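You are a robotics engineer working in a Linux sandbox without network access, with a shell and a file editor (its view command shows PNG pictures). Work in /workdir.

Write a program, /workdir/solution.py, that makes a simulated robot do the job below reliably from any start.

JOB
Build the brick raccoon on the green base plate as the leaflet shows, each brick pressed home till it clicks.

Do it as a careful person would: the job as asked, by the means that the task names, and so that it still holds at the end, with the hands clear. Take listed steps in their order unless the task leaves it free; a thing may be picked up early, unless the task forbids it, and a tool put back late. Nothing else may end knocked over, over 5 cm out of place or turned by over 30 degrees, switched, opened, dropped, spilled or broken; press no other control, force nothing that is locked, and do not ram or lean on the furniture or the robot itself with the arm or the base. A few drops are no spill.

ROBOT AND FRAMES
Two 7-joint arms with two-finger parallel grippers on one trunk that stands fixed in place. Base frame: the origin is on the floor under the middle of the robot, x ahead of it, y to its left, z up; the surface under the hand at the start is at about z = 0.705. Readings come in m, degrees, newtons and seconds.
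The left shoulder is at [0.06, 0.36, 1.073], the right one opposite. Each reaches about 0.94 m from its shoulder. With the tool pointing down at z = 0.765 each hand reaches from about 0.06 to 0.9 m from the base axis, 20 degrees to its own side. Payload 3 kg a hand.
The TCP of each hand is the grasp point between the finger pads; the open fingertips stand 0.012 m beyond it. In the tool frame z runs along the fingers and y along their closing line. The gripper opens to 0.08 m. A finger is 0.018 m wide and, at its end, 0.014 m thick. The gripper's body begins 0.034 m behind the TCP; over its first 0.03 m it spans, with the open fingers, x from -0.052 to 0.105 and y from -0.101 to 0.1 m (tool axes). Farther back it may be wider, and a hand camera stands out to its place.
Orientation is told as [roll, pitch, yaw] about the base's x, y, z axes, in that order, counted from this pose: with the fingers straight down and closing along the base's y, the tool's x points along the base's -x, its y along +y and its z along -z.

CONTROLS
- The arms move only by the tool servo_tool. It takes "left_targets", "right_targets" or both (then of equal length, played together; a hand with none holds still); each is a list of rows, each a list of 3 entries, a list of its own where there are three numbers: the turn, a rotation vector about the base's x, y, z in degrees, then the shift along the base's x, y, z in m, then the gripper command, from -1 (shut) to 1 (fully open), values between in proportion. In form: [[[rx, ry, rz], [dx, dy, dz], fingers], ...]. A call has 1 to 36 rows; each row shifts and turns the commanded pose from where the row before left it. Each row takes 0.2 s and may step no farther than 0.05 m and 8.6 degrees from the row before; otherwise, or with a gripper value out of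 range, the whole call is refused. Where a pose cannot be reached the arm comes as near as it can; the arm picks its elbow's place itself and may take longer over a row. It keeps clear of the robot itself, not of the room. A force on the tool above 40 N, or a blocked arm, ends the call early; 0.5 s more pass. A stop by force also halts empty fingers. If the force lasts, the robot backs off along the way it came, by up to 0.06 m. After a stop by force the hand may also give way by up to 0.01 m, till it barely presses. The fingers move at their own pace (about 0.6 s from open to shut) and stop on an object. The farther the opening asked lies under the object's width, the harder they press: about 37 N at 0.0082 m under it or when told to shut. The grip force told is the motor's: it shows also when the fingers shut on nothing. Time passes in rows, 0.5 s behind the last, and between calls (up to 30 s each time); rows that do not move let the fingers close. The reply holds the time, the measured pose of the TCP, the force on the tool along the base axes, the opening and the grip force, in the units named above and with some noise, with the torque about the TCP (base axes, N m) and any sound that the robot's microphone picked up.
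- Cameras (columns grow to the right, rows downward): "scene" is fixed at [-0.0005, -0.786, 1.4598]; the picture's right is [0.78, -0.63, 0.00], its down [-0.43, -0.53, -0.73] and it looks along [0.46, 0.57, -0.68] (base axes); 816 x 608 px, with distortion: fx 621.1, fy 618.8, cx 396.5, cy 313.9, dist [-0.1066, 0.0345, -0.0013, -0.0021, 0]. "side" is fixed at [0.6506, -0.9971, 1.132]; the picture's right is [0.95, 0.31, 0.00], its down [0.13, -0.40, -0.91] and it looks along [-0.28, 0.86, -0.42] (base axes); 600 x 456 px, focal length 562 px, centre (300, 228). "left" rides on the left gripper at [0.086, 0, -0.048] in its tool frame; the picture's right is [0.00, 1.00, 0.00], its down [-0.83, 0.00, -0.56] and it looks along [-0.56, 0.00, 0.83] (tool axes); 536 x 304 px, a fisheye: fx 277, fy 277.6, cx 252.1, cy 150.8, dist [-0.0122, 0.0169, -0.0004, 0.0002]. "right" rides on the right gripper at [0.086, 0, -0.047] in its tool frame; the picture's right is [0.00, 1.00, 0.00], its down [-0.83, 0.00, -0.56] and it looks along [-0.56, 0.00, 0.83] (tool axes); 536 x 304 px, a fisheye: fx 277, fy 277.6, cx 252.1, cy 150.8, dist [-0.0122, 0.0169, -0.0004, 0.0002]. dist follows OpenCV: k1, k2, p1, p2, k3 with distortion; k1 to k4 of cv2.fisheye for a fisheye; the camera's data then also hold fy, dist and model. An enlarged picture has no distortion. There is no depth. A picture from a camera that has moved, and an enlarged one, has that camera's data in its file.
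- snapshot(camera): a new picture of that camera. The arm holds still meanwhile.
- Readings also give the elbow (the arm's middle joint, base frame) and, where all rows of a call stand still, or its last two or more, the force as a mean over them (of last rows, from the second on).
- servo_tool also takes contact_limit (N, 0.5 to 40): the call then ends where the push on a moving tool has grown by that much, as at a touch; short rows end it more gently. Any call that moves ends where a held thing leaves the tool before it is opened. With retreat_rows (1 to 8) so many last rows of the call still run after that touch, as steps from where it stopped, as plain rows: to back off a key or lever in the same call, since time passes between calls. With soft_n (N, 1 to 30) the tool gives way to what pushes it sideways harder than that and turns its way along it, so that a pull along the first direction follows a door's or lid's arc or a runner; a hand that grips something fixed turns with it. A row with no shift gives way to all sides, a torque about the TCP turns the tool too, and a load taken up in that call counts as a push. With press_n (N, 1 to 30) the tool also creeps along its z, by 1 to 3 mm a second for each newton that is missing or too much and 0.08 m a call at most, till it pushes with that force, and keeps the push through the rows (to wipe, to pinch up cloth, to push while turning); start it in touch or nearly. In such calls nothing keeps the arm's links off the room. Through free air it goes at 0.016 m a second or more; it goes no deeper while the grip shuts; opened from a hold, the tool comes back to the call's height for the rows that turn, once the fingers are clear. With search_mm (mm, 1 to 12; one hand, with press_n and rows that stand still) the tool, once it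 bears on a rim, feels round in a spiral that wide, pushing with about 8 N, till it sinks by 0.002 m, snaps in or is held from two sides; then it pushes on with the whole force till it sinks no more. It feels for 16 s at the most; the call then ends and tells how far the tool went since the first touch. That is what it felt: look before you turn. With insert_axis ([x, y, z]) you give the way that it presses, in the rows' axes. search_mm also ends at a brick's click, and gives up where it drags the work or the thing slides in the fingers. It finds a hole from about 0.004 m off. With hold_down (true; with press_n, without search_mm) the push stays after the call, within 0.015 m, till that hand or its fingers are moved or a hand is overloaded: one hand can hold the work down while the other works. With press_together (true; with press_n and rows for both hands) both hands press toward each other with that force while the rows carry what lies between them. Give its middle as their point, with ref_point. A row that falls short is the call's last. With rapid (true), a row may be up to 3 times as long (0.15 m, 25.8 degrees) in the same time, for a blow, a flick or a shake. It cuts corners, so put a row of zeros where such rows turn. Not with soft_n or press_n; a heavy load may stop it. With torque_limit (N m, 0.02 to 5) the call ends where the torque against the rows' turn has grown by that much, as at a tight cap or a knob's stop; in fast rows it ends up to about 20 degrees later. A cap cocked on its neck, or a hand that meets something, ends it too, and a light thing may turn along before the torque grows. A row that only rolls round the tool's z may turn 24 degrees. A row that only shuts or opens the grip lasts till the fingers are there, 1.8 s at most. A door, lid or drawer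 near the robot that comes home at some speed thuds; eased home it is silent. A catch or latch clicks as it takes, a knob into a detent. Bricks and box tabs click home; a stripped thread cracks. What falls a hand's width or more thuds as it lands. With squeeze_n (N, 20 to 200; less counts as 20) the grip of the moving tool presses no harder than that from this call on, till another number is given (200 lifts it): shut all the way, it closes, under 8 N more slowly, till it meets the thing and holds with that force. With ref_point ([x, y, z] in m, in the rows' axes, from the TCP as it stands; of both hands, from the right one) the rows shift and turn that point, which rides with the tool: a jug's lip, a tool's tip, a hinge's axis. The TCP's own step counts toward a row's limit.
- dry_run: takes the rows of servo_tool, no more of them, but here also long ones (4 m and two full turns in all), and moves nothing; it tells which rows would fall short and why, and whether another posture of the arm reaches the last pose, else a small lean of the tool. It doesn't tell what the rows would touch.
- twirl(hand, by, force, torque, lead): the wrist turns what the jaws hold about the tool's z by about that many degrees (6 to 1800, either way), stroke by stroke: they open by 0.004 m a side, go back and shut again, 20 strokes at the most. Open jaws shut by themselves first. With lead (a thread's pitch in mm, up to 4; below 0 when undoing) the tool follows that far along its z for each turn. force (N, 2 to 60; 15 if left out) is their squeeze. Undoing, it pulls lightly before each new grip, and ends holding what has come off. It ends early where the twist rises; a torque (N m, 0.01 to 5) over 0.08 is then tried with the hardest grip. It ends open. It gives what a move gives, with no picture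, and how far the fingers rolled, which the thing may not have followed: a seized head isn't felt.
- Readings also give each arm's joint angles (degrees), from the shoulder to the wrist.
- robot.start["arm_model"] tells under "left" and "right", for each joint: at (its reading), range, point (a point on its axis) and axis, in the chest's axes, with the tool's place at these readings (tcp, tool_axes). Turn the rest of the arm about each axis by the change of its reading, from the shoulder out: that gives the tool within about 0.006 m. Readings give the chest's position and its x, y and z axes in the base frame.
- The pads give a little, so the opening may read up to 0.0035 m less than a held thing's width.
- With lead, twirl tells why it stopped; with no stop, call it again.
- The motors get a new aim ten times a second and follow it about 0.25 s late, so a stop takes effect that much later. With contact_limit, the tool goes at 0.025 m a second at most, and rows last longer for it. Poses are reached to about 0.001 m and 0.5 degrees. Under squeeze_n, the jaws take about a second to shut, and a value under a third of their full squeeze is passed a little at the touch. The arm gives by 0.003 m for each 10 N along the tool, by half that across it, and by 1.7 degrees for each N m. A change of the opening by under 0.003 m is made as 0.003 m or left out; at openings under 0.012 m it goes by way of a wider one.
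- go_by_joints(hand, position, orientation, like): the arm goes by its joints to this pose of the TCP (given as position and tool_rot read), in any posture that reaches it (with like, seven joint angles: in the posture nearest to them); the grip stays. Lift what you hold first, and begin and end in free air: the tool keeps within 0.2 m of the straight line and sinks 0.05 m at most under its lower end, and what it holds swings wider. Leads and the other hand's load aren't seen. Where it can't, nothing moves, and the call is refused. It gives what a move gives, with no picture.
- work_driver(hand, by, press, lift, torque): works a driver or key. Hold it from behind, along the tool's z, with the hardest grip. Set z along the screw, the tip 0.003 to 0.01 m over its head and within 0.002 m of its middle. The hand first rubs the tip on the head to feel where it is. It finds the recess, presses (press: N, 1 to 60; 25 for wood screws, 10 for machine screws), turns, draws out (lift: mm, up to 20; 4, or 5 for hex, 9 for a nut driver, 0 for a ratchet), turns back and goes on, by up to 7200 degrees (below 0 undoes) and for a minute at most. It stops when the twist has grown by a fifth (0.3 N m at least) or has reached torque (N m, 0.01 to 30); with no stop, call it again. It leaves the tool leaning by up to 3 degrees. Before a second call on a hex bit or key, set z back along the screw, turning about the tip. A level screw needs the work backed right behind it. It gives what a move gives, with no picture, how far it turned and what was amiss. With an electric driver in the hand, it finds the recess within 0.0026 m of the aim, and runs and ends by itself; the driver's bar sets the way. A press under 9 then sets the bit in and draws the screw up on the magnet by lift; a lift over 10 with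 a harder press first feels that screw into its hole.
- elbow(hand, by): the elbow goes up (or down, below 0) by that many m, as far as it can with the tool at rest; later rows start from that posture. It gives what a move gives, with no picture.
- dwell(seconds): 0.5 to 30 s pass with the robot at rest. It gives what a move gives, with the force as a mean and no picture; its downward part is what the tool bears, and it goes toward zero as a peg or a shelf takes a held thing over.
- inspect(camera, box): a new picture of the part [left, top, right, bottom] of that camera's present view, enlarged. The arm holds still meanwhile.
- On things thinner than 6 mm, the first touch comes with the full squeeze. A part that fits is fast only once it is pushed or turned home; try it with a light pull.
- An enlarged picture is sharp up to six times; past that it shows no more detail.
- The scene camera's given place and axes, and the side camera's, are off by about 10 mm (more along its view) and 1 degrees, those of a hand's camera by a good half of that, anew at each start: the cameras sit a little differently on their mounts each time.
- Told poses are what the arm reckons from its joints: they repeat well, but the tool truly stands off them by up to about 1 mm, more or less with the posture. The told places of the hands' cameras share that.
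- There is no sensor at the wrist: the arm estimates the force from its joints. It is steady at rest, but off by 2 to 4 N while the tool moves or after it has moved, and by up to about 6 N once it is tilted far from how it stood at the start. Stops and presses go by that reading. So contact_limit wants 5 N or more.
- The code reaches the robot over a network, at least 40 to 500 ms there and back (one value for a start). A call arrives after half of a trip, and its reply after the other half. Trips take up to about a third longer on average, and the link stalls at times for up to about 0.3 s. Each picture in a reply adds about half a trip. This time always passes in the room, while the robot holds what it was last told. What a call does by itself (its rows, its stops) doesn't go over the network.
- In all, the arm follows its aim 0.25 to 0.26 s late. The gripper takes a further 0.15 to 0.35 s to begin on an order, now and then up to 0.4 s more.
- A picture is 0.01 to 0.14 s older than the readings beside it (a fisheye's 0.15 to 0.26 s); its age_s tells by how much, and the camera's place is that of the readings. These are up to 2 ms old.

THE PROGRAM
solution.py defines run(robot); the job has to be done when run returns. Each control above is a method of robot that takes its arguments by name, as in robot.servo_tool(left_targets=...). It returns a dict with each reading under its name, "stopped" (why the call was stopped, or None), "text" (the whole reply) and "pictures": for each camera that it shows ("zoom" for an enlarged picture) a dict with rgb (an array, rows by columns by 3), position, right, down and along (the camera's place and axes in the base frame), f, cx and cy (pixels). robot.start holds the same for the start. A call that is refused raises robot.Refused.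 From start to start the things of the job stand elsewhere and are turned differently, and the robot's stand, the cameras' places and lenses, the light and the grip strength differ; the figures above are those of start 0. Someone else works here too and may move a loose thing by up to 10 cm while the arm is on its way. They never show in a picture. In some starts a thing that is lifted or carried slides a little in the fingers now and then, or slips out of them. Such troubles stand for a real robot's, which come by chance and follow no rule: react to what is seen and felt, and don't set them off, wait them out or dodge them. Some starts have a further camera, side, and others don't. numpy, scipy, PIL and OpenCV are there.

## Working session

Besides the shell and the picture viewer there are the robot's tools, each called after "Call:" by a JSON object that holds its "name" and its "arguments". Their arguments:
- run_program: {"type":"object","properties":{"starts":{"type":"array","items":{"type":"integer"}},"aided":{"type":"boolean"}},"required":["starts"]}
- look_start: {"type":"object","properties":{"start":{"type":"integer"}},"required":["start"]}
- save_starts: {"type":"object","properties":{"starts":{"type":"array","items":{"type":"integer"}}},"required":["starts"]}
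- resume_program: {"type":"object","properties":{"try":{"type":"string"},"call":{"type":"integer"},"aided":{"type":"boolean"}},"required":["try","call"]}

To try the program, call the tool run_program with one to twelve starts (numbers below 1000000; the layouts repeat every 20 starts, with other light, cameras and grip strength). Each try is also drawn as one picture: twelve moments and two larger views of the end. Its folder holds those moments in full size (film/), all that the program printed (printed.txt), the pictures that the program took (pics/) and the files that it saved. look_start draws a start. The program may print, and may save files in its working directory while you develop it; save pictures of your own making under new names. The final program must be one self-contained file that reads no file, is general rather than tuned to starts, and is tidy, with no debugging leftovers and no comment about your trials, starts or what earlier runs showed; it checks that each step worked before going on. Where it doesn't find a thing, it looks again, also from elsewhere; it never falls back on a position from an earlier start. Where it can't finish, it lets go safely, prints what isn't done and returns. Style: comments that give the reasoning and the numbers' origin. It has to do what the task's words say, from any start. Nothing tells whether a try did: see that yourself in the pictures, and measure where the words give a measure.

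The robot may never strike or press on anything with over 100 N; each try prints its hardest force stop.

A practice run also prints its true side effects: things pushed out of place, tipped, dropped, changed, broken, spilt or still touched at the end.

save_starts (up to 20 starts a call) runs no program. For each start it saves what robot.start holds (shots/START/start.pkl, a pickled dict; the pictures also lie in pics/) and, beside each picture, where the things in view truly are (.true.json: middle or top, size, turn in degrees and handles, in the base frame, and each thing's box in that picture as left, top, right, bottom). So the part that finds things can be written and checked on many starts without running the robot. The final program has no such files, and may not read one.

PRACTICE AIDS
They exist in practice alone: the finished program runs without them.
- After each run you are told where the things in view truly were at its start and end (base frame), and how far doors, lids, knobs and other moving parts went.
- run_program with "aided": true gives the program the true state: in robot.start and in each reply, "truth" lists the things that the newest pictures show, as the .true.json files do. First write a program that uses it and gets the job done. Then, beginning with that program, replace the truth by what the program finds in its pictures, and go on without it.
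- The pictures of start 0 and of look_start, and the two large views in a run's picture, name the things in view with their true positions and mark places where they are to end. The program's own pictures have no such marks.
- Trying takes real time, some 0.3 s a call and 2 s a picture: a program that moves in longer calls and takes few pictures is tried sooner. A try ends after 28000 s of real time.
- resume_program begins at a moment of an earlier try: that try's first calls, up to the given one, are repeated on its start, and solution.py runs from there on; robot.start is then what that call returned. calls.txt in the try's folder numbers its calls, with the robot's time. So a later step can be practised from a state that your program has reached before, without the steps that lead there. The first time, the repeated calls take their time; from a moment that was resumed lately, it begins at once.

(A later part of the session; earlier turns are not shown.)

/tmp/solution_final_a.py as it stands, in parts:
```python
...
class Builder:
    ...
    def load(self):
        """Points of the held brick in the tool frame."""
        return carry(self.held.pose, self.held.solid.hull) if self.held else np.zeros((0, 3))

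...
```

Call:
{"name": "run_program", "arguments": {"starts": [390,391,392,393,394,395,396,397,398,399]}}

```text
start 390: the program ran to its end; ended at 944 s after 542 calls; force stops 1, the hardest at 40 N; side effects: none; picture: runs/069_start390/film.png
truly, at the start (base frame, m): green base plate middle [0.659, 0.022, 0.71], turned 153.0 degrees; black two-by-three brick middle [0.64, -0.253, 0.722], turned -91.0 degrees; black two-by-three brick middle [0.618, -0.379, 0.722], turned 5.0 degrees; grey two-by-two brick middle [0.579, 0.271, 0.722], turned 87.0 degrees; grey two-by-six brick middle [0.511, -0.214, 0.722], turned 89.0 degrees; black two-by-two brick middle [0.426, 0.331, 0.717], turned -90.0 degrees; grey two-by-two brick middle [0.566, 0.486, 0.717], turned 2.0 degrees; white two-by-two brick middle [0.52, -0.063, 0.717], turned -42.0 degrees; grey two-by-two brick middle [0.642, -0.32, 0.722], turned -159.0 degrees; grey two-by-two brick middle [0.641, -0.178, 0.722], turned -94.0 degrees; grey two-by-two sloped brick middle [0.479, 0.523, 0.717], turned -45.0 degrees; white two-by-two brick middle [0.435, 0.14, 0.717], turned 50.0 degrees; grey two-by-two sloped brick middle [0.543, -0.378, 0.722], turned -84.0 degrees; black two-by-two sloped brick middle [0.573, -0.309, 0.722], turned 94.0 degrees; white two-by-six brick middle [0.642, 0.241, 0.722], turned -89.0 degrees; black two-by-two brick middle [0.509, -0.301, 0.722], turned -100.0 degrees
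truly, at the end (base frame, m): green base plate middle [0.668, 0.024, 0.71], turned 154.0 degrees; black two-by-three brick middle [0.715, 0.01, 0.723], turned 64.0 degrees; black two-by-three brick middle [0.657, 0.038, 0.723], turned 64.0 degrees; grey two-by-two brick middle [0.611, 0.052, 0.762], turned 154.0 degrees; grey two-by-six brick middle [0.683, 0.017, 0.838], turned 154.0 degrees; black two-by-two brick middle [0.611, 0.052, 0.742], turned -116.0 degrees; grey two-by-two brick middle [0.654, 0.031, 0.761], turned -26.0 degrees; white two-by-two brick middle [0.683, 0.017, 0.761], turned 64.0 degrees; grey two-by-two brick middle [0.683, 0.017, 0.819], turned -26.0 degrees; grey two-by-two brick middle [0.711, 0.003, 0.762], turned -26.0 degrees; grey two-by-two sloped brick middle [0.654, 0.031, 0.781], turned 154.0 degrees; white two-by-two brick middle [0.683, 0.017, 0.781], turned 154.0 degrees; grey two-by-two sloped brick middle [0.711, 0.003, 0.781], turned -26.0 degrees; black two-by-two sloped brick middle [0.711, 0.003, 0.858], turned 154.0 degrees; white two-by-six brick middle [0.683, 0.017, 0.8], turned -26.0 degrees; black two-by-two brick middle [0.711, 0.003, 0.819], turned -26.0 degrees
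The raccoon is built; all its bricks have clicked.

start 391: the program ran to its end; ended at 1074 s after 539 calls; force stops 0; side effects: none; picture: runs/069_start391/film.png
truly, at the start (base frame, m): green base plate middle [0.709, 0.011, 0.71], turned -148.0 degrees; black two-by-three brick middle [0.69, -0.253, 0.722], turned -91.0 degrees; black two-by-three brick middle [0.549, -0.193, 0.722], turned -85.0 degrees; grey two-by-two brick middle [0.629, 0.271, 0.722], turned 87.0 degrees; grey two-by-six brick middle [0.502, -0.022, 0.717], turned -80.0 degrees; black two-by-two brick middle [0.697, 0.333, 0.722], turned -91.0 degrees; grey two-by-two brick middle [0.545, 0.457, 0.717], turned -4.0 degrees; white two-by-two brick middle [0.686, -0.412, 0.722], turned -139.0 degrees; grey two-by-two brick middle [0.56, -0.411, 0.722], turned 140.0 degrees; grey two-by-two brick middle [0.583, -0.048, 0.717], turned 7.0 degrees; grey two-by-two sloped brick middle [0.681, 0.466, 0.717], turned -156.0 degrees; white two-by-two brick middle [0.482, 0.358, 0.717], turned -40.0 degrees; grey two-by-two sloped brick middle [0.484, -0.356, 0.717], turned -161.0 degrees; black two-by-two sloped brick middle [0.623, -0.309, 0.722], turned 94.0 degrees; white two-by-six brick middle [0.692, 0.241, 0.722], turned -89.0 degrees; black two-by-two brick middle [0.565, -0.474, 0.717], turned 14.0 degrees
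truly, at the end (base frame, m): green base plate middle [0.715, 0.007, 0.71], turned -150.0 degrees; black two-by-three brick middle [0.678, -0.024, 0.723], turned -60.0 degrees; black two-by-three brick middle [0.733, 0.008, 0.723], turned -60.0 degrees; grey two-by-two brick middle [0.729, 0.015, 0.761], turned 30.0 degrees; grey two-by-six brick middle [0.702, -0.001, 0.742], turned -150.0 degrees; black two-by-two brick middle [0.771, 0.039, 0.742], turned -60.0 degrees; grey two-by-two brick middle [0.771, 0.039, 0.762], turned -60.0 degrees; white two-by-two brick middle [0.702, -0.001, 0.761], turned -150.0 degrees; grey two-by-two brick middle [0.702, -0.001, 0.819], turned 120.0 degrees; grey two-by-two brick middle [0.771, 0.039, 0.723], turned 30.0 degrees; grey two-by-two sloped brick middle [0.729, 0.015, 0.781], turned 30.0 degrees; white two-by-two brick middle [0.702, -0.001, 0.781], turned -60.0 degrees; grey two-by-two sloped brick middle [0.674, -0.017, 0.781], turned -150.0 degrees; black two-by-two sloped brick middle [0.674, -0.017, 0.858], turned 30.0 degrees; white two-by-six brick middle [0.702, -0.001, 0.8], turned -150.0 degrees; black two-by-two brick middle [0.729, 0.015, 0.819], turned -60.0 degrees
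The raccoon is built; all its bricks have clicked.

start 392: the program ran to its end; ended at 909 s after 533 calls; force stops 0; side effects: none; picture: runs/069_start392/film.png
truly, at the start (base frame, m): green base plate middle [0.658, 0.077, 0.71], turned 28.0 degrees; black two-by-three brick middle [0.64, -0.203, 0.722], turned -91.0 degrees; black two-by-three brick middle [0.676, -0.272, 0.722], turned -121.0 degrees; grey two-by-two brick middle [0.579, 0.321, 0.722], turned 87.0 degrees; grey two-by-six brick middle [0.531, -0.146, 0.722], turned -176.0 degrees; black two-by-two brick middle [0.529, 0.282, 0.722], turned -84.0 degrees; grey two-by-two brick middle [0.653, 0.582, 0.717], turned 13.0 degrees; white two-by-two brick middle [0.514, -0.472, 0.717], turned 139.0 degrees; grey two-by-two brick middle [0.664, -0.347, 0.722], turned 175.0 degrees; grey two-by-two brick middle [0.641, -0.128, 0.722], turned -94.0 degrees; grey two-by-two sloped brick middle [0.524, 0.417, 0.722], turned 177.0 degrees; white two-by-two brick middle [0.577, 0.26, 0.722], turned 89.0 degrees; grey two-by-two sloped brick middle [0.571, -0.349, 0.722], turned -127.0 degrees; black two-by-two sloped brick middle [0.573, -0.259, 0.722], turned 94.0 degrees; white two-by-six brick middle [0.642, 0.291, 0.722], turned -89.0 degrees; black two-by-two brick middle [0.529, -0.06, 0.717], turned -173.0 degrees
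truly, at the end (base frame, m): green base plate middle [0.666, 0.078, 0.71], turned 28.0 degrees; black two-by-three brick middle [0.705, 0.107, 0.723], turned -62.0 degrees; black two-by-three brick middle [0.648, 0.077, 0.723], turned -62.0 degrees; grey two-by-two brick middle [0.652, 0.07, 0.762], turned -62.0 degrees; grey two-by-six brick middle [0.681, 0.085, 0.838], turned -152.0 degrees; black two-by-two brick middle [0.709, 0.1, 0.819], turned -62.0 degrees; grey two-by-two brick middle [0.61, 0.048, 0.762], turned -153.0 degrees; white two-by-two brick middle [0.68, 0.085, 0.781], turned 118.0 degrees; grey two-by-two brick middle [0.681, 0.085, 0.819], turned 118.0 degrees; grey two-by-two brick middle [0.61, 0.048, 0.723], turned -152.0 degrees; grey two-by-two sloped brick middle [0.709, 0.1, 0.781], turned 28.0 degrees; white two-by-two brick middle [0.68, 0.085, 0.762], turned -62.0 degrees; grey two-by-two sloped brick middle [0.652, 0.07, 0.781], turned -152.0 degrees; black two-by-two sloped brick middle [0.652, 0.07, 0.858], turned 28.0 degrees; white two-by-six brick middle [0.681, 0.085, 0.8], turned 28.0 degrees; black two-by-two brick middle [0.61, 0.048, 0.742], turned 28.0 degrees
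The raccoon is built; all its bricks have clicked.

start 393: the program ran to its end; ended at 1059 s after 587 calls; force stops 0; side effects: none; picture: runs/069_start393/film.png
truly, at the start (base frame, m): green base plate middle [0.638, -0.093, 0.71], turned -27.0 degrees; black two-by-three brick middle [0.64, -0.303, 0.722], turned -91.0 degrees; black two-by-three brick middle [0.649, -0.382, 0.722], turned -148.0 degrees; grey two-by-two brick middle [0.587, 0.272, 0.722], turned 8.0 degrees; grey two-by-six brick middle [0.437, -0.172, 0.717], turned -99.0 degrees; black two-by-two brick middle [0.616, 0.497, 0.717], turned 126.0 degrees; grey two-by-two brick middle [0.515, 0.436, 0.717], turned 16.0 degrees; white two-by-two brick middle [0.535, -0.515, 0.717], turned 135.0 degrees; grey two-by-two brick middle [0.493, -0.015, 0.717], turned 136.0 degrees; grey two-by-two brick middle [0.497, -0.128, 0.717], turned -103.0 degrees; grey two-by-two sloped brick middle [0.432, 0.37, 0.717], turned -133.0 degrees; white two-by-two brick middle [0.52, 0.359, 0.722], turned -64.0 degrees; grey two-by-two sloped brick middle [0.541, -0.215, 0.722], turned 23.0 degrees; black two-by-two sloped brick middle [0.558, -0.355, 0.722], turned 17.0 degrees; white two-by-six brick middle [0.642, 0.191, 0.722], turned -89.0 degrees; black two-by-two brick middle [0.625, -0.221, 0.722], turned 19.0 degrees
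truly, at the end (base frame, m): green base plate middle [0.639, -0.095, 0.71], turned -28.0 degrees; black two-by-three brick middle [0.686, -0.111, 0.723], turned -118.0 degrees; black two-by-three brick middle [0.629, -0.081, 0.723], turned -118.0 degrees; grey two-by-two brick middle [0.583, -0.065, 0.762], turned -29.0 degrees; grey two-by-six brick middle [0.654, -0.103, 0.838], turned -28.0 degrees; black two-by-two brick middle [0.625, -0.087, 0.819], turned 62.0 degrees; grey two-by-two brick middle [0.625, -0.088, 0.761], turned -28.0 degrees; white two-by-two brick middle [0.654, -0.103, 0.781], turned -28.0 degrees; grey two-by-two brick middle [0.682, -0.118, 0.761], turned 62.0 degrees; grey two-by-two brick middle [0.583, -0.065, 0.723], turned 62.0 degrees; grey two-by-two sloped brick middle [0.625, -0.088, 0.781], turned 152.0 degrees; white two-by-two brick middle [0.654, -0.103, 0.761], turned -118.0 degrees; grey two-by-two sloped brick middle [0.682, -0.118, 0.781], turned -28.0 degrees; black two-by-two sloped brick middle [0.583, -0.065, 0.781], turned 151.0 degrees; white two-by-six brick middle [0.654, -0.103, 0.8], turned -28.0 degrees; black two-by-two brick middle [0.583, -0.065, 0.742], turned -118.0 degrees
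The raccoon is built; all its bricks have clicked.

start 394: the program ran to its end; ended at 1109 s after 567 calls; force stops 0; side effects: none; picture: runs/069_start394/film.png
truly, at the start (base frame, m): green base plate middle [0.74, -0.027, 0.71], turned 123.0 degrees; black two-by-three brick middle [0.74, -0.303, 0.722], turned -91.0 degrees; black two-by-three brick middle [0.675, -0.446, 0.722], turned -171.0 degrees; grey two-by-two brick middle [0.679, 0.221, 0.722], turned 87.0 degrees; grey two-by-six brick middle [0.593, -0.282, 0.722], turned 69.0 degrees; black two-by-two brick middle [0.602, 0.159, 0.722], turned -116.0 degrees; grey two-by-two brick middle [0.533, 0.288, 0.717], turned 48.0 degrees; white two-by-two brick middle [0.729, -0.551, 0.717], turned -126.0 degrees; grey two-by-two brick middle [0.531, 0.055, 0.717], turned -68.0 degrees; grey two-by-two brick middle [0.612, -0.126, 0.717], turned -47.0 degrees; grey two-by-two sloped brick middle [0.609, 0.463, 0.717], turned 35.0 degrees; white two-by-two brick middle [0.609, 0.24, 0.722], turned -37.0 degrees; grey two-by-two sloped brick middle [0.578, -0.571, 0.717], turned 150.0 degrees; black two-by-two sloped brick middle [0.673, -0.359, 0.722], turned 94.0 degrees; white two-by-six brick middle [0.741, 0.191, 0.722], turned -89.0 degrees; black two-by-two brick middle [0.745, -0.445, 0.722], turned 127.0 degrees
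truly, at the end (base frame, m): green base plate middle [0.75, -0.025, 0.71], turned 122.0 degrees; black two-by-three brick middle [0.752, -0.043, 0.723], turned -148.0 degrees; black two-by-three brick middle [0.718, 0.012, 0.723], turned -148.0 degrees; grey two-by-two brick middle [0.784, -0.079, 0.761], turned 122.0 degrees; grey two-by-six brick middle [0.742, -0.011, 0.838], turned 122.0 degrees; black two-by-two brick middle [0.725, 0.016, 0.819], turned -148.0 degrees; grey two-by-two brick middle [0.742, -0.011, 0.819], turned 32.0 degrees; white two-by-two brick middle [0.742, -0.011, 0.762], turned -148.0 degrees; grey two-by-two brick middle [0.725, 0.016, 0.761], turned -148.0 degrees; grey two-by-two brick middle [0.784, -0.079, 0.723], turned 32.0 degrees; grey two-by-two sloped brick middle [0.725, 0.016, 0.781], turned 122.0 degrees; white two-by-two brick middle [0.742, -0.011, 0.781], turned -148.0 degrees; grey two-by-two sloped brick middle [0.759, -0.038, 0.781], turned -58.0 degrees; black two-by-two sloped brick middle [0.784, -0.079, 0.781], turned -58.0 degrees; white two-by-six brick middle [0.742, -0.011, 0.8], turned -58.0 degrees; black two-by-two brick middle [0.784, -0.079, 0.742], turned -58.0 degrees
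The raccoon is built; all its bricks have clicked.

start 395: the program ran to its end; ended at 1001 s after 546 calls; force stops 3, the hardest at 40 N; side effects: none; picture: runs/069_start395/film.png
truly, at the start (base frame, m): green base plate middle [0.522, 0.06, 0.71], turned 77.0 degrees; black two-by-three brick middle [0.535, -0.274, 0.722], turned 81.0 degrees; black two-by-three brick middle [0.563, -0.361, 0.722], turned -155.0 degrees; grey two-by-two brick middle [0.479, 0.321, 0.722], turned 87.0 degrees; grey two-by-six brick middle [0.39, 0.076, 0.717], turned 180.0 degrees; black two-by-two brick middle [0.537, 0.569, 0.717], turned -104.0 degrees; grey two-by-two brick middle [0.438, 0.439, 0.722], turned 175.0 degrees; white two-by-two brick middle [0.389, -0.273, 0.722], turned 141.0 degrees; grey two-by-two brick middle [0.394, -0.445, 0.717], turned -98.0 degrees; grey two-by-two brick middle [0.503, -0.125, 0.722], turned -54.0 degrees; grey two-by-two sloped brick middle [0.366, 0.53, 0.717], turned 8.0 degrees; white two-by-two brick middle [0.329, 0.434, 0.717], turned -171.0 degrees; grey two-by-two sloped brick middle [0.496, -0.449, 0.717], turned -42.0 degrees; black two-by-two sloped brick middle [0.473, -0.259, 0.722], turned 94.0 degrees; white two-by-six brick middle [0.542, 0.291, 0.722], turned -89.0 degrees; black two-by-two brick middle [0.444, -0.144, 0.722], turned -121.0 degrees
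truly, at the end (base frame, m): green base plate middle [0.531, 0.057, 0.71], turned 79.0 degrees; black two-by-three brick middle [0.53, 0.008, 0.723], turned 169.0 degrees; black two-by-three brick middle [0.542, 0.071, 0.723], turned -11.0 degrees; grey two-by-two brick middle [0.523, 0.01, 0.761], turned 79.0 degrees; grey two-by-six brick middle [0.528, 0.041, 0.742], turned 79.0 degrees; black two-by-two brick middle [0.543, 0.12, 0.742], turned 79.0 degrees; grey two-by-two brick middle [0.534, 0.073, 0.761], turned 169.0 degrees; white two-by-two brick middle [0.529, 0.041, 0.781], turned 169.0 degrees; grey two-by-two brick middle [0.543, 0.12, 0.762], turned -100.0 degrees; grey two-by-two brick middle [0.529, 0.041, 0.819], turned -10.0 degrees; grey two-by-two sloped brick middle [0.534, 0.073, 0.781], turned 79.0 degrees; white two-by-two brick middle [0.528, 0.041, 0.761], turned 79.0 degrees; grey two-by-two sloped brick middle [0.523, 0.01, 0.781], turned -100.0 degrees; black two-by-two sloped brick middle [0.543, 0.12, 0.781], turned 80.0 degrees; white two-by-six brick middle [0.529, 0.041, 0.8], turned -101.0 degrees; black two-by-two brick middle [0.523, 0.01, 0.819], turned -101.0 degrees
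The raccoon is built; all its bricks have clicked.

start 396: the program ran to its end; ended at 1021 s after 569 calls; force stops 1, the hardest at 40 N; side effects: none; picture: runs/069_start396/film.png
truly, at the start (base frame, m): green base plate middle [0.724, 0.123, 0.71], turned 53.0 degrees; black two-by-three brick middle [0.74, -0.153, 0.722], turned -91.0 degrees; black two-by-three brick middle [0.563, -0.006, 0.717], turned -19.0 degrees; grey two-by-two brick middle [0.694, 0.358, 0.722], turned -79.0 degrees; grey two-by-six brick middle [0.567, 0.099, 0.717], turned 141.0 degrees; black two-by-two brick middle [0.722, 0.498, 0.722], turned 115.0 degrees; grey two-by-two brick middle [0.711, 0.589, 0.717], turned -165.0 degrees; white two-by-two brick middle [0.683, -0.381, 0.717], turned -179.0 degrees; grey two-by-two brick middle [0.672, -0.081, 0.722], turned -87.0 degrees; grey two-by-two brick middle [0.607, -0.079, 0.722], turned 98.0 degrees; grey two-by-two sloped brick middle [0.628, 0.587, 0.717], turned -12.0 degrees; white two-by-two brick middle [0.641, 0.306, 0.722], turned 9.0 degrees; grey two-by-two sloped brick middle [0.763, -0.23, 0.722], turned -176.0 degrees; black two-by-two sloped brick middle [0.683, -0.228, 0.722], turned -125.0 degrees; white two-by-six brick middle [0.742, 0.341, 0.722], turned -89.0 degrees; black two-by-two brick middle [0.596, -0.426, 0.717], turned 22.0 degrees
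truly, at the end (base frame, m): green base plate middle [0.73, 0.122, 0.71], turned 52.0 degrees; black two-by-three brick middle [0.746, 0.13, 0.723], turned 142.0 degrees; black two-by-three brick middle [0.707, 0.079, 0.723], turned -38.0 degrees; grey two-by-two brick middle [0.7, 0.084, 0.762], turned 142.0 degrees; grey two-by-six brick middle [0.72, 0.109, 0.742], turned 52.0 degrees; black two-by-two brick middle [0.77, 0.172, 0.742], turned 52.0 degrees; grey two-by-two brick middle [0.77, 0.172, 0.762], turned 52.0 degrees; white two-by-two brick middle [0.72, 0.109, 0.781], turned 52.0 degrees; grey two-by-two brick middle [0.74, 0.135, 0.762], turned -128.0 degrees; grey two-by-two brick middle [0.72, 0.109, 0.819], turned 142.0 degrees; grey two-by-two sloped brick middle [0.7, 0.084, 0.781], turned -128.0 degrees; white two-by-two brick middle [0.72, 0.109, 0.762], turned -128.0 degrees; grey two-by-two sloped brick middle [0.74, 0.135, 0.781], turned 52.0 degrees; black two-by-two sloped brick middle [0.74, 0.135, 0.858], turned -128.0 degrees; white two-by-six brick middle [0.72, 0.109, 0.8], turned -128.0 degrees; black two-by-two brick middle [0.7, 0.084, 0.819], turned 52.0 degrees
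The raccoon is built; all its bricks have clicked.

start 397: the program ran to its end; ended at 1059 s after 491 calls; force stops 0; side effects: none; picture: runs/069_start397/film.png
truly, at the start (base frame, m): green base plate middle [0.602, -0.022, 0.71], turned -68.0 degrees; black two-by-three brick middle [0.59, -0.253, 0.722], turned -91.0 degrees; black two-by-three brick middle [0.399, -0.488, 0.717], turned -86.0 degrees; grey two-by-two brick middle [0.529, 0.271, 0.722], turned 87.0 degrees; grey two-by-six brick middle [0.486, -0.179, 0.722], turned 22.0 degrees; black two-by-two brick middle [0.579, 0.517, 0.717], turned -102.0 degrees; grey two-by-two brick middle [0.481, 0.391, 0.722], turned -9.0 degrees; white two-by-two brick middle [0.602, -0.386, 0.722], turned 55.0 degrees; grey two-by-two brick middle [0.401, -0.031, 0.717], turned -160.0 degrees; grey two-by-two brick middle [0.438, 0.049, 0.717], turned -28.0 degrees; grey two-by-two sloped brick middle [0.501, 0.202, 0.722], turned 167.0 degrees; white two-by-two brick middle [0.389, 0.136, 0.717], turned -163.0 degrees; grey two-by-two sloped brick middle [0.481, -0.41, 0.722], turned 115.0 degrees; black two-by-two sloped brick middle [0.517, -0.326, 0.722], turned -29.0 degrees; white two-by-six brick middle [0.592, 0.241, 0.722], turned -89.0 degrees; black two-by-two brick middle [0.478, -0.007, 0.717], turned 169.0 degrees
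truly, at the end (base frame, m): green base plate middle [0.607, -0.022, 0.71], turned -66.0 degrees; black two-by-three brick middle [0.581, 0.019, 0.723], turned -156.0 degrees; black two-by-three brick middle [0.606, -0.039, 0.723], turned -156.0 degrees; grey two-by-two brick middle [0.601, -0.007, 0.819], turned 24.0 degrees; grey two-by-six brick middle [0.601, -0.007, 0.838], turned 114.0 degrees; black two-by-two brick middle [0.614, -0.036, 0.819], turned 114.0 degrees; grey two-by-two brick middle [0.614, -0.036, 0.761], turned 24.0 degrees; white two-by-two brick middle [0.601, -0.007, 0.761], turned 24.0 degrees; grey two-by-two brick middle [0.588, 0.022, 0.762], turned -66.0 degrees; grey two-by-two brick middle [0.633, -0.08, 0.723], turned 24.0 degrees; grey two-by-two sloped brick middle [0.588, 0.022, 0.781], turned 114.0 degrees; white two-by-two brick middle [0.601, -0.007, 0.781], turned 114.0 degrees; grey two-by-two sloped brick middle [0.614, -0.036, 0.781], turned -66.0 degrees; black two-by-two sloped brick middle [0.633, -0.08, 0.781], turned -66.0 degrees; white two-by-six brick middle [0.601, -0.007, 0.8], turned -66.0 degrees; black two-by-two brick middle [0.633, -0.08, 0.742], turned -156.0 degrees
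The raccoon is built; all its bricks have clicked.

start 398: the program ran to its end; ended at 919 s after 537 calls; force stops 0; side effects: none; picture: runs/069_start398/film.png
truly, at the start (base frame, m): green base plate middle [0.697, -0.062, 0.71], turned 28.0 degrees; black two-by-three brick middle [0.69, -0.303, 0.722], turned -91.0 degrees; black two-by-three brick middle [0.679, -0.429, 0.722], turned -179.0 degrees; grey two-by-two brick middle [0.629, 0.221, 0.722], turned 87.0 degrees; grey two-by-six brick middle [0.582, -0.231, 0.722], turned -168.0 degrees; black two-by-two brick middle [0.644, 0.471, 0.717], turned 160.0 degrees; grey two-by-two brick middle [0.602, 0.367, 0.722], turned -171.0 degrees; white two-by-two brick middle [0.48, -0.461, 0.717], turned -54.0 degrees; grey two-by-two brick middle [0.536, -0.002, 0.717], turned 18.0 degrees; grey two-by-two brick middle [0.537, -0.081, 0.717], turned -79.0 degrees; grey two-by-two sloped brick middle [0.563, 0.454, 0.717], turned 118.0 degrees; white two-by-two brick middle [0.579, 0.171, 0.722], turned -18.0 degrees; grey two-by-two sloped brick middle [0.537, -0.402, 0.722], turned -64.0 degrees; black two-by-two sloped brick middle [0.623, -0.359, 0.722], turned 94.0 degrees; white two-by-six brick middle [0.692, 0.191, 0.722], turned -89.0 degrees; black two-by-two brick middle [0.539, -0.142, 0.717], turned -100.0 degrees
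truly, at the end (base frame, m): green base plate middle [0.702, -0.062, 0.71], turned 28.0 degrees; black two-by-three brick middle [0.741, -0.032, 0.723], turned -62.0 degrees; black two-by-three brick middle [0.684, -0.062, 0.723], turned -62.0 degrees; grey two-by-two brick middle [0.646, -0.092, 0.762], turned -62.0 degrees; grey two-by-six brick middle [0.716, -0.054, 0.838], turned -152.0 degrees; black two-by-two brick middle [0.688, -0.069, 0.819], turned -62.0 degrees; grey two-by-two brick middle [0.716, -0.054, 0.819], turned 118.0 degrees; white two-by-two brick middle [0.716, -0.054, 0.781], turned -62.0 degrees; grey two-by-two brick middle [0.745, -0.039, 0.761], turned 28.0 degrees; grey two-by-two brick middle [0.646, -0.092, 0.723], turned -62.0 degrees; grey two-by-two sloped brick middle [0.688, -0.069, 0.781], turned -152.0 degrees; white two-by-two brick middle [0.716, -0.054, 0.761], turned -62.0 degrees; grey two-by-two sloped brick middle [0.745, -0.039, 0.781], turned 28.0 degrees; black two-by-two sloped brick middle [0.744, -0.039, 0.858], turned -152.0 degrees; white two-by-six brick middle [0.716, -0.054, 0.8], turned 28.0 degrees; black two-by-two brick middle [0.646, -0.092, 0.742], turned -152.0 degrees
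The raccoon is built; all its bricks have clicked.

start 399: the program ran to its end; ended at 1047 s after 517 calls; force stops 0; side effects: none; picture: runs/069_start399/film.png
truly, at the start (base frame, m): green base plate middle [0.695, 0.045, 0.71], turned -155.0 degrees; black two-by-three brick middle [0.69, -0.253, 0.722], turned -91.0 degrees; black two-by-three brick middle [0.586, -0.187, 0.722], turned 132.0 degrees; grey two-by-two brick middle [0.629, 0.271, 0.722], turned 87.0 degrees; grey two-by-six brick middle [0.695, -0.18, 0.722], turned 154.0 degrees; black two-by-two brick middle [0.528, 0.5, 0.717], turned 32.0 degrees; grey two-by-two brick middle [0.486, 0.346, 0.717], turned 176.0 degrees; white two-by-two brick middle [0.627, -0.371, 0.722], turned 87.0 degrees; grey two-by-two brick middle [0.524, -0.091, 0.717], turned -44.0 degrees; grey two-by-two brick middle [0.541, 0.079, 0.717], turned 162.0 degrees; grey two-by-two sloped brick middle [0.707, 0.542, 0.717], turned 53.0 degrees; white two-by-two brick middle [0.627, 0.21, 0.722], turned 89.0 degrees; grey two-by-two sloped brick middle [0.557, -0.284, 0.722], turned 155.0 degrees; black two-by-two sloped brick middle [0.623, -0.309, 0.722], turned 94.0 degrees; white two-by-six brick middle [0.692, 0.241, 0.722], turned -89.0 degrees; black two-by-two brick middle [0.705, -0.386, 0.722], turned 173.0 degrees
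truly, at the end (base frame, m): green base plate middle [0.701, 0.045, 0.71], turned -156.0 degrees; black two-by-three brick middle [0.719, 0.045, 0.723], turned -66.0 degrees; black two-by-three brick middle [0.66, 0.019, 0.723], turned 114.0 degrees; grey two-by-two brick middle [0.716, 0.052, 0.761], turned 24.0 degrees; grey two-by-six brick middle [0.686, 0.039, 0.838], turned 24.0 degrees; black two-by-two brick middle [0.76, 0.071, 0.742], turned 24.0 degrees; grey two-by-two brick middle [0.686, 0.039, 0.819], turned -156.0 degrees; white two-by-two brick middle [0.686, 0.039, 0.781], turned 114.0 degrees; grey two-by-two brick middle [0.76, 0.071, 0.762], turned 114.0 degrees; grey two-by-two brick middle [0.657, 0.026, 0.761], turned 114.0 degrees; grey two-by-two sloped brick middle [0.657, 0.026, 0.781], turned -156.0 degrees; white two-by-two brick middle [0.686, 0.039, 0.761], turned 114.0 degrees; grey two-by-two sloped brick middle [0.716, 0.052, 0.781], turned 24.0 degrees; black two-by-two sloped brick middle [0.716, 0.052, 0.858], turned -156.0 degrees; white two-by-six brick middle [0.686, 0.039, 0.8], turned -156.0 degrees; black two-by-two brick middle [0.716, 0.052, 0.819], turned 114.0 degrees
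The raccoon is built; all its bricks have clicked.
```

```bash
cd /workdir && cmp solution.py runs/069_start399/solution.py && cmp solution.py runs/068_start380/solution.py && echo same; sed -n '40,52p' runs/069_start395/calls.txt | cut -c1-260; grep -c "" runs/069_start395/calls.txt; cat runs/06[89]_start*/calls.txt | grep -i -c "thud\|heard\|stopped"
```

```text
same
40 108.3 s servo_tool
41 110.2 s servo_tool
42 111.5 s servo_tool
43 115.1 s servo_tool
44 115.3 s inspect
45 118.3 s servo_tool
46 118.5 s inspect
47 120.3 s servo_tool
48 121.6 s servo_tool
49 122.7 s servo_tool
50 123.8 s servo_tool
51 124.9 s servo_tool
52 126.2 s servo_tool
546
0
```

View /workdir/view/leaf.png

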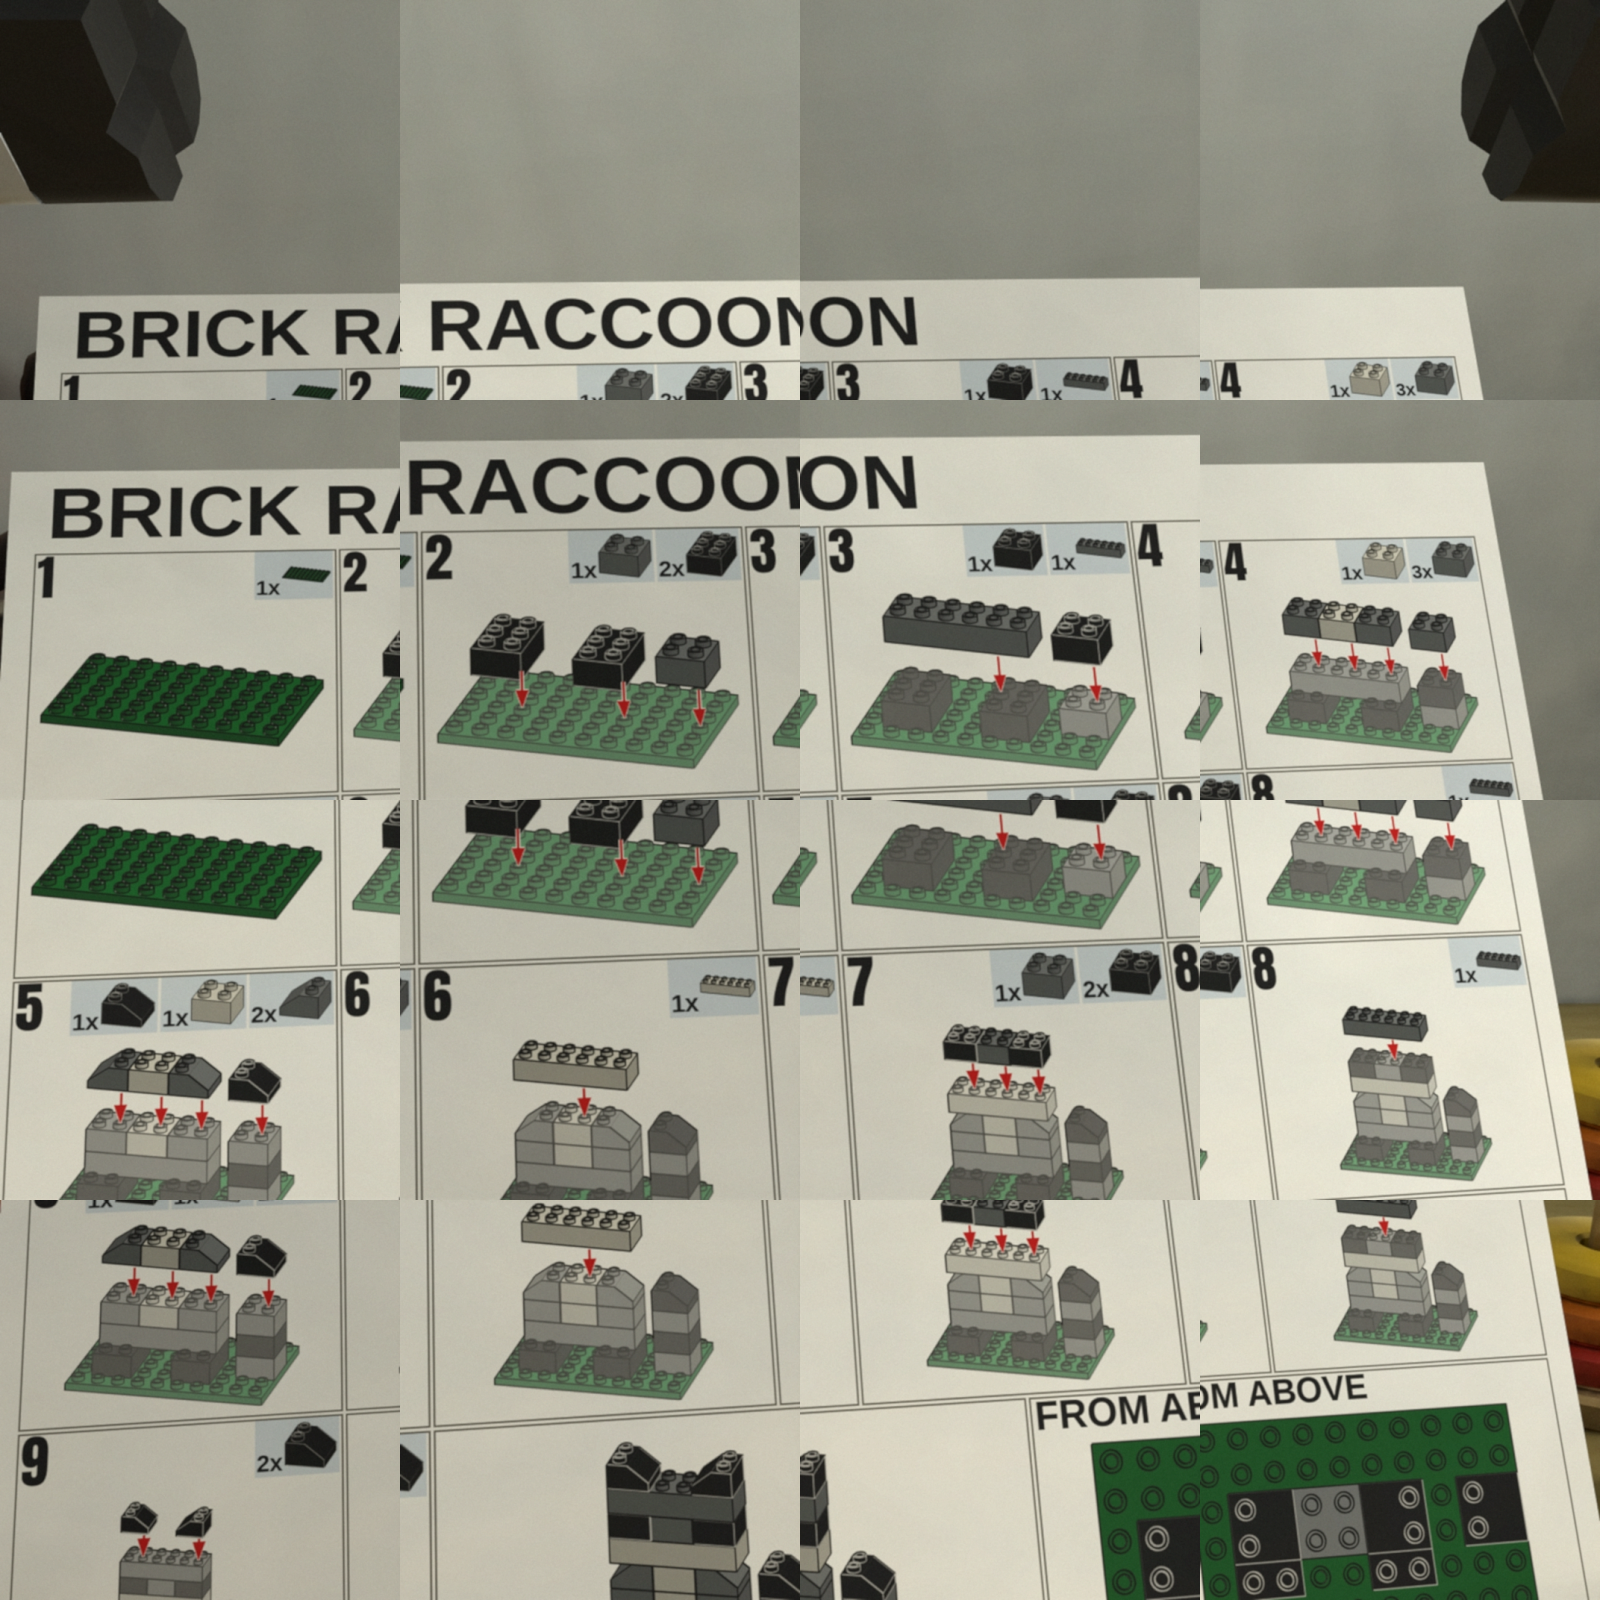

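```bash
cd /workdir && python - <<'EOF'
import glob,json,os
for d in sorted(glob.glob('runs/06[89]_start*')):
    fs=sorted(glob.glob(d+'/pics/*_zoom.json'),key=lambda f:int(os.path.basename(f).split('_')[0]))
    rows=[(int(os.path.basename(f).split('_')[0]),json.load(open(f))) for f in fs]
    st=[n for n,j in rows[17:] if -0.77<j['along'][2]<-0.66]
    ov=[n for n,j in rows[17:] if j['along'][2]<-0.94]
    print(d[-3:],len(rows),'round',st,'overlook',ov)
EOF
ls runs/069_start395/pics | head -5
```

```text
380 109 round [] overlook [126]
381 105 round [] overlook [405]
382 100 round [] overlook [209]
383 109 round [420, 422, 424, 426] overlook []
384 109 round [59, 61, 64, 66] overlook [72]
385 102 round [] overlook []
386 105 round [] overlook []
387 104 round [] overlook [138]
388 112 round [] overlook [307]
389 109 round [] overlook [149, 183]
390 104 round [] overlook []
391 111 round [] overlook [129, 444]
392 106 round [] overlook [173]
393 113 round [] overlook [131, 258]
394 113 round [] overlook []
395 110 round [] overlook [420, 485]
396 114 round [] overlook [146]
397 107 round [] overlook [319, 470]
398 105 round [] overlook [128]
399 110 round [113, 116, 118, 120] overlook [125, 160]
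000_left.json
000_left.png
000_right.json
000_right.png
000_scene.json
```

```bash
cd /workdir && python - <<'EOF'
import glob,json,os
from PIL import Image,ImageDraw
W=Image.new('RGB',(8*200,3*200))
for r,(run,n0) in enumerate((('068_start383',420),('068_start384',59),('069_start399',113))):
    fs=sorted(glob.glob(f'runs/{run}/pics/*_zoom.png'),key=lambda f:int(os.path.basename(f).split('_')[0]))
    ns=[int(os.path.basename(f).split('_')[0]) for f in fs]; i=ns.index(n0)
    for k,f in enumerate(fs[i-2:i+6]):
        im=Image.open(f).convert('RGB').resize((200,200)); ImageDraw.Draw(im).text((3,3),run[-3:]+' '+os.path.basename(f)[:3],fill='yellow'); W.paste(im,(200*k,200*r))
W.save('view/a.png')
EOF
```

```text
(no output)
```

View /workdir/view/a.png

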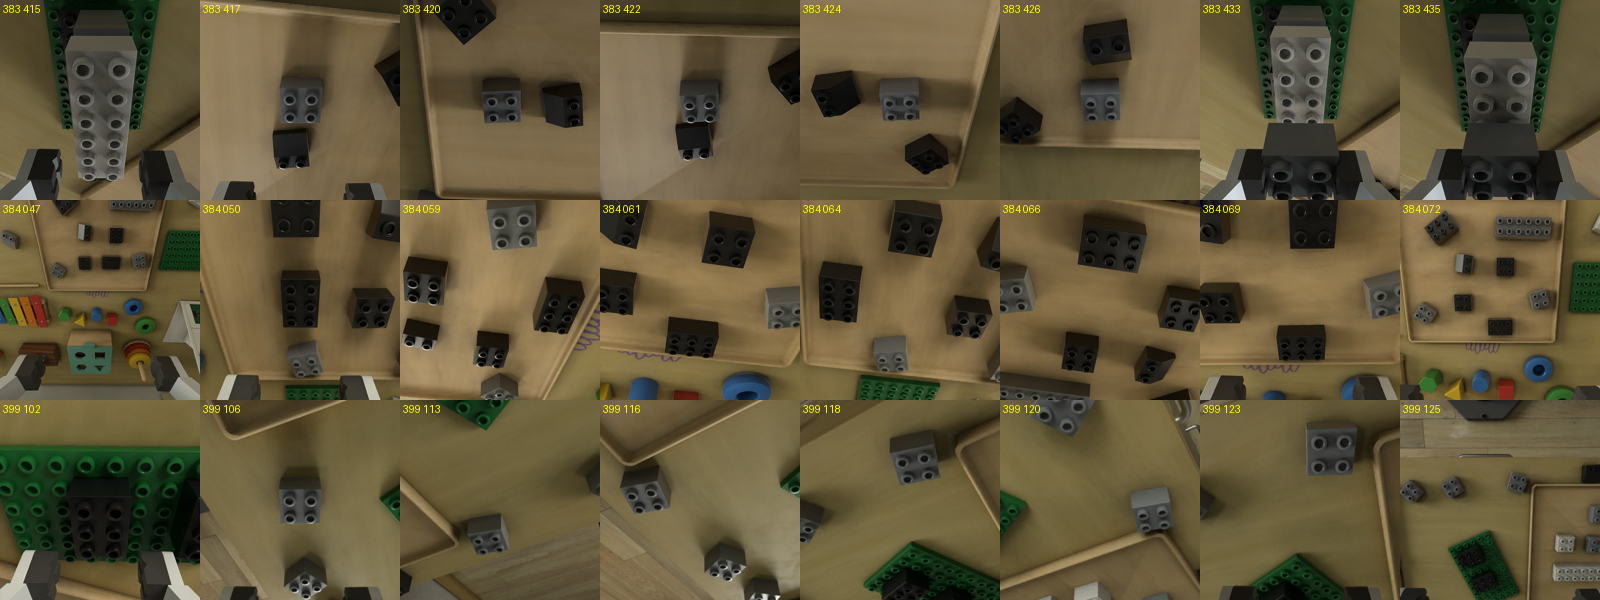

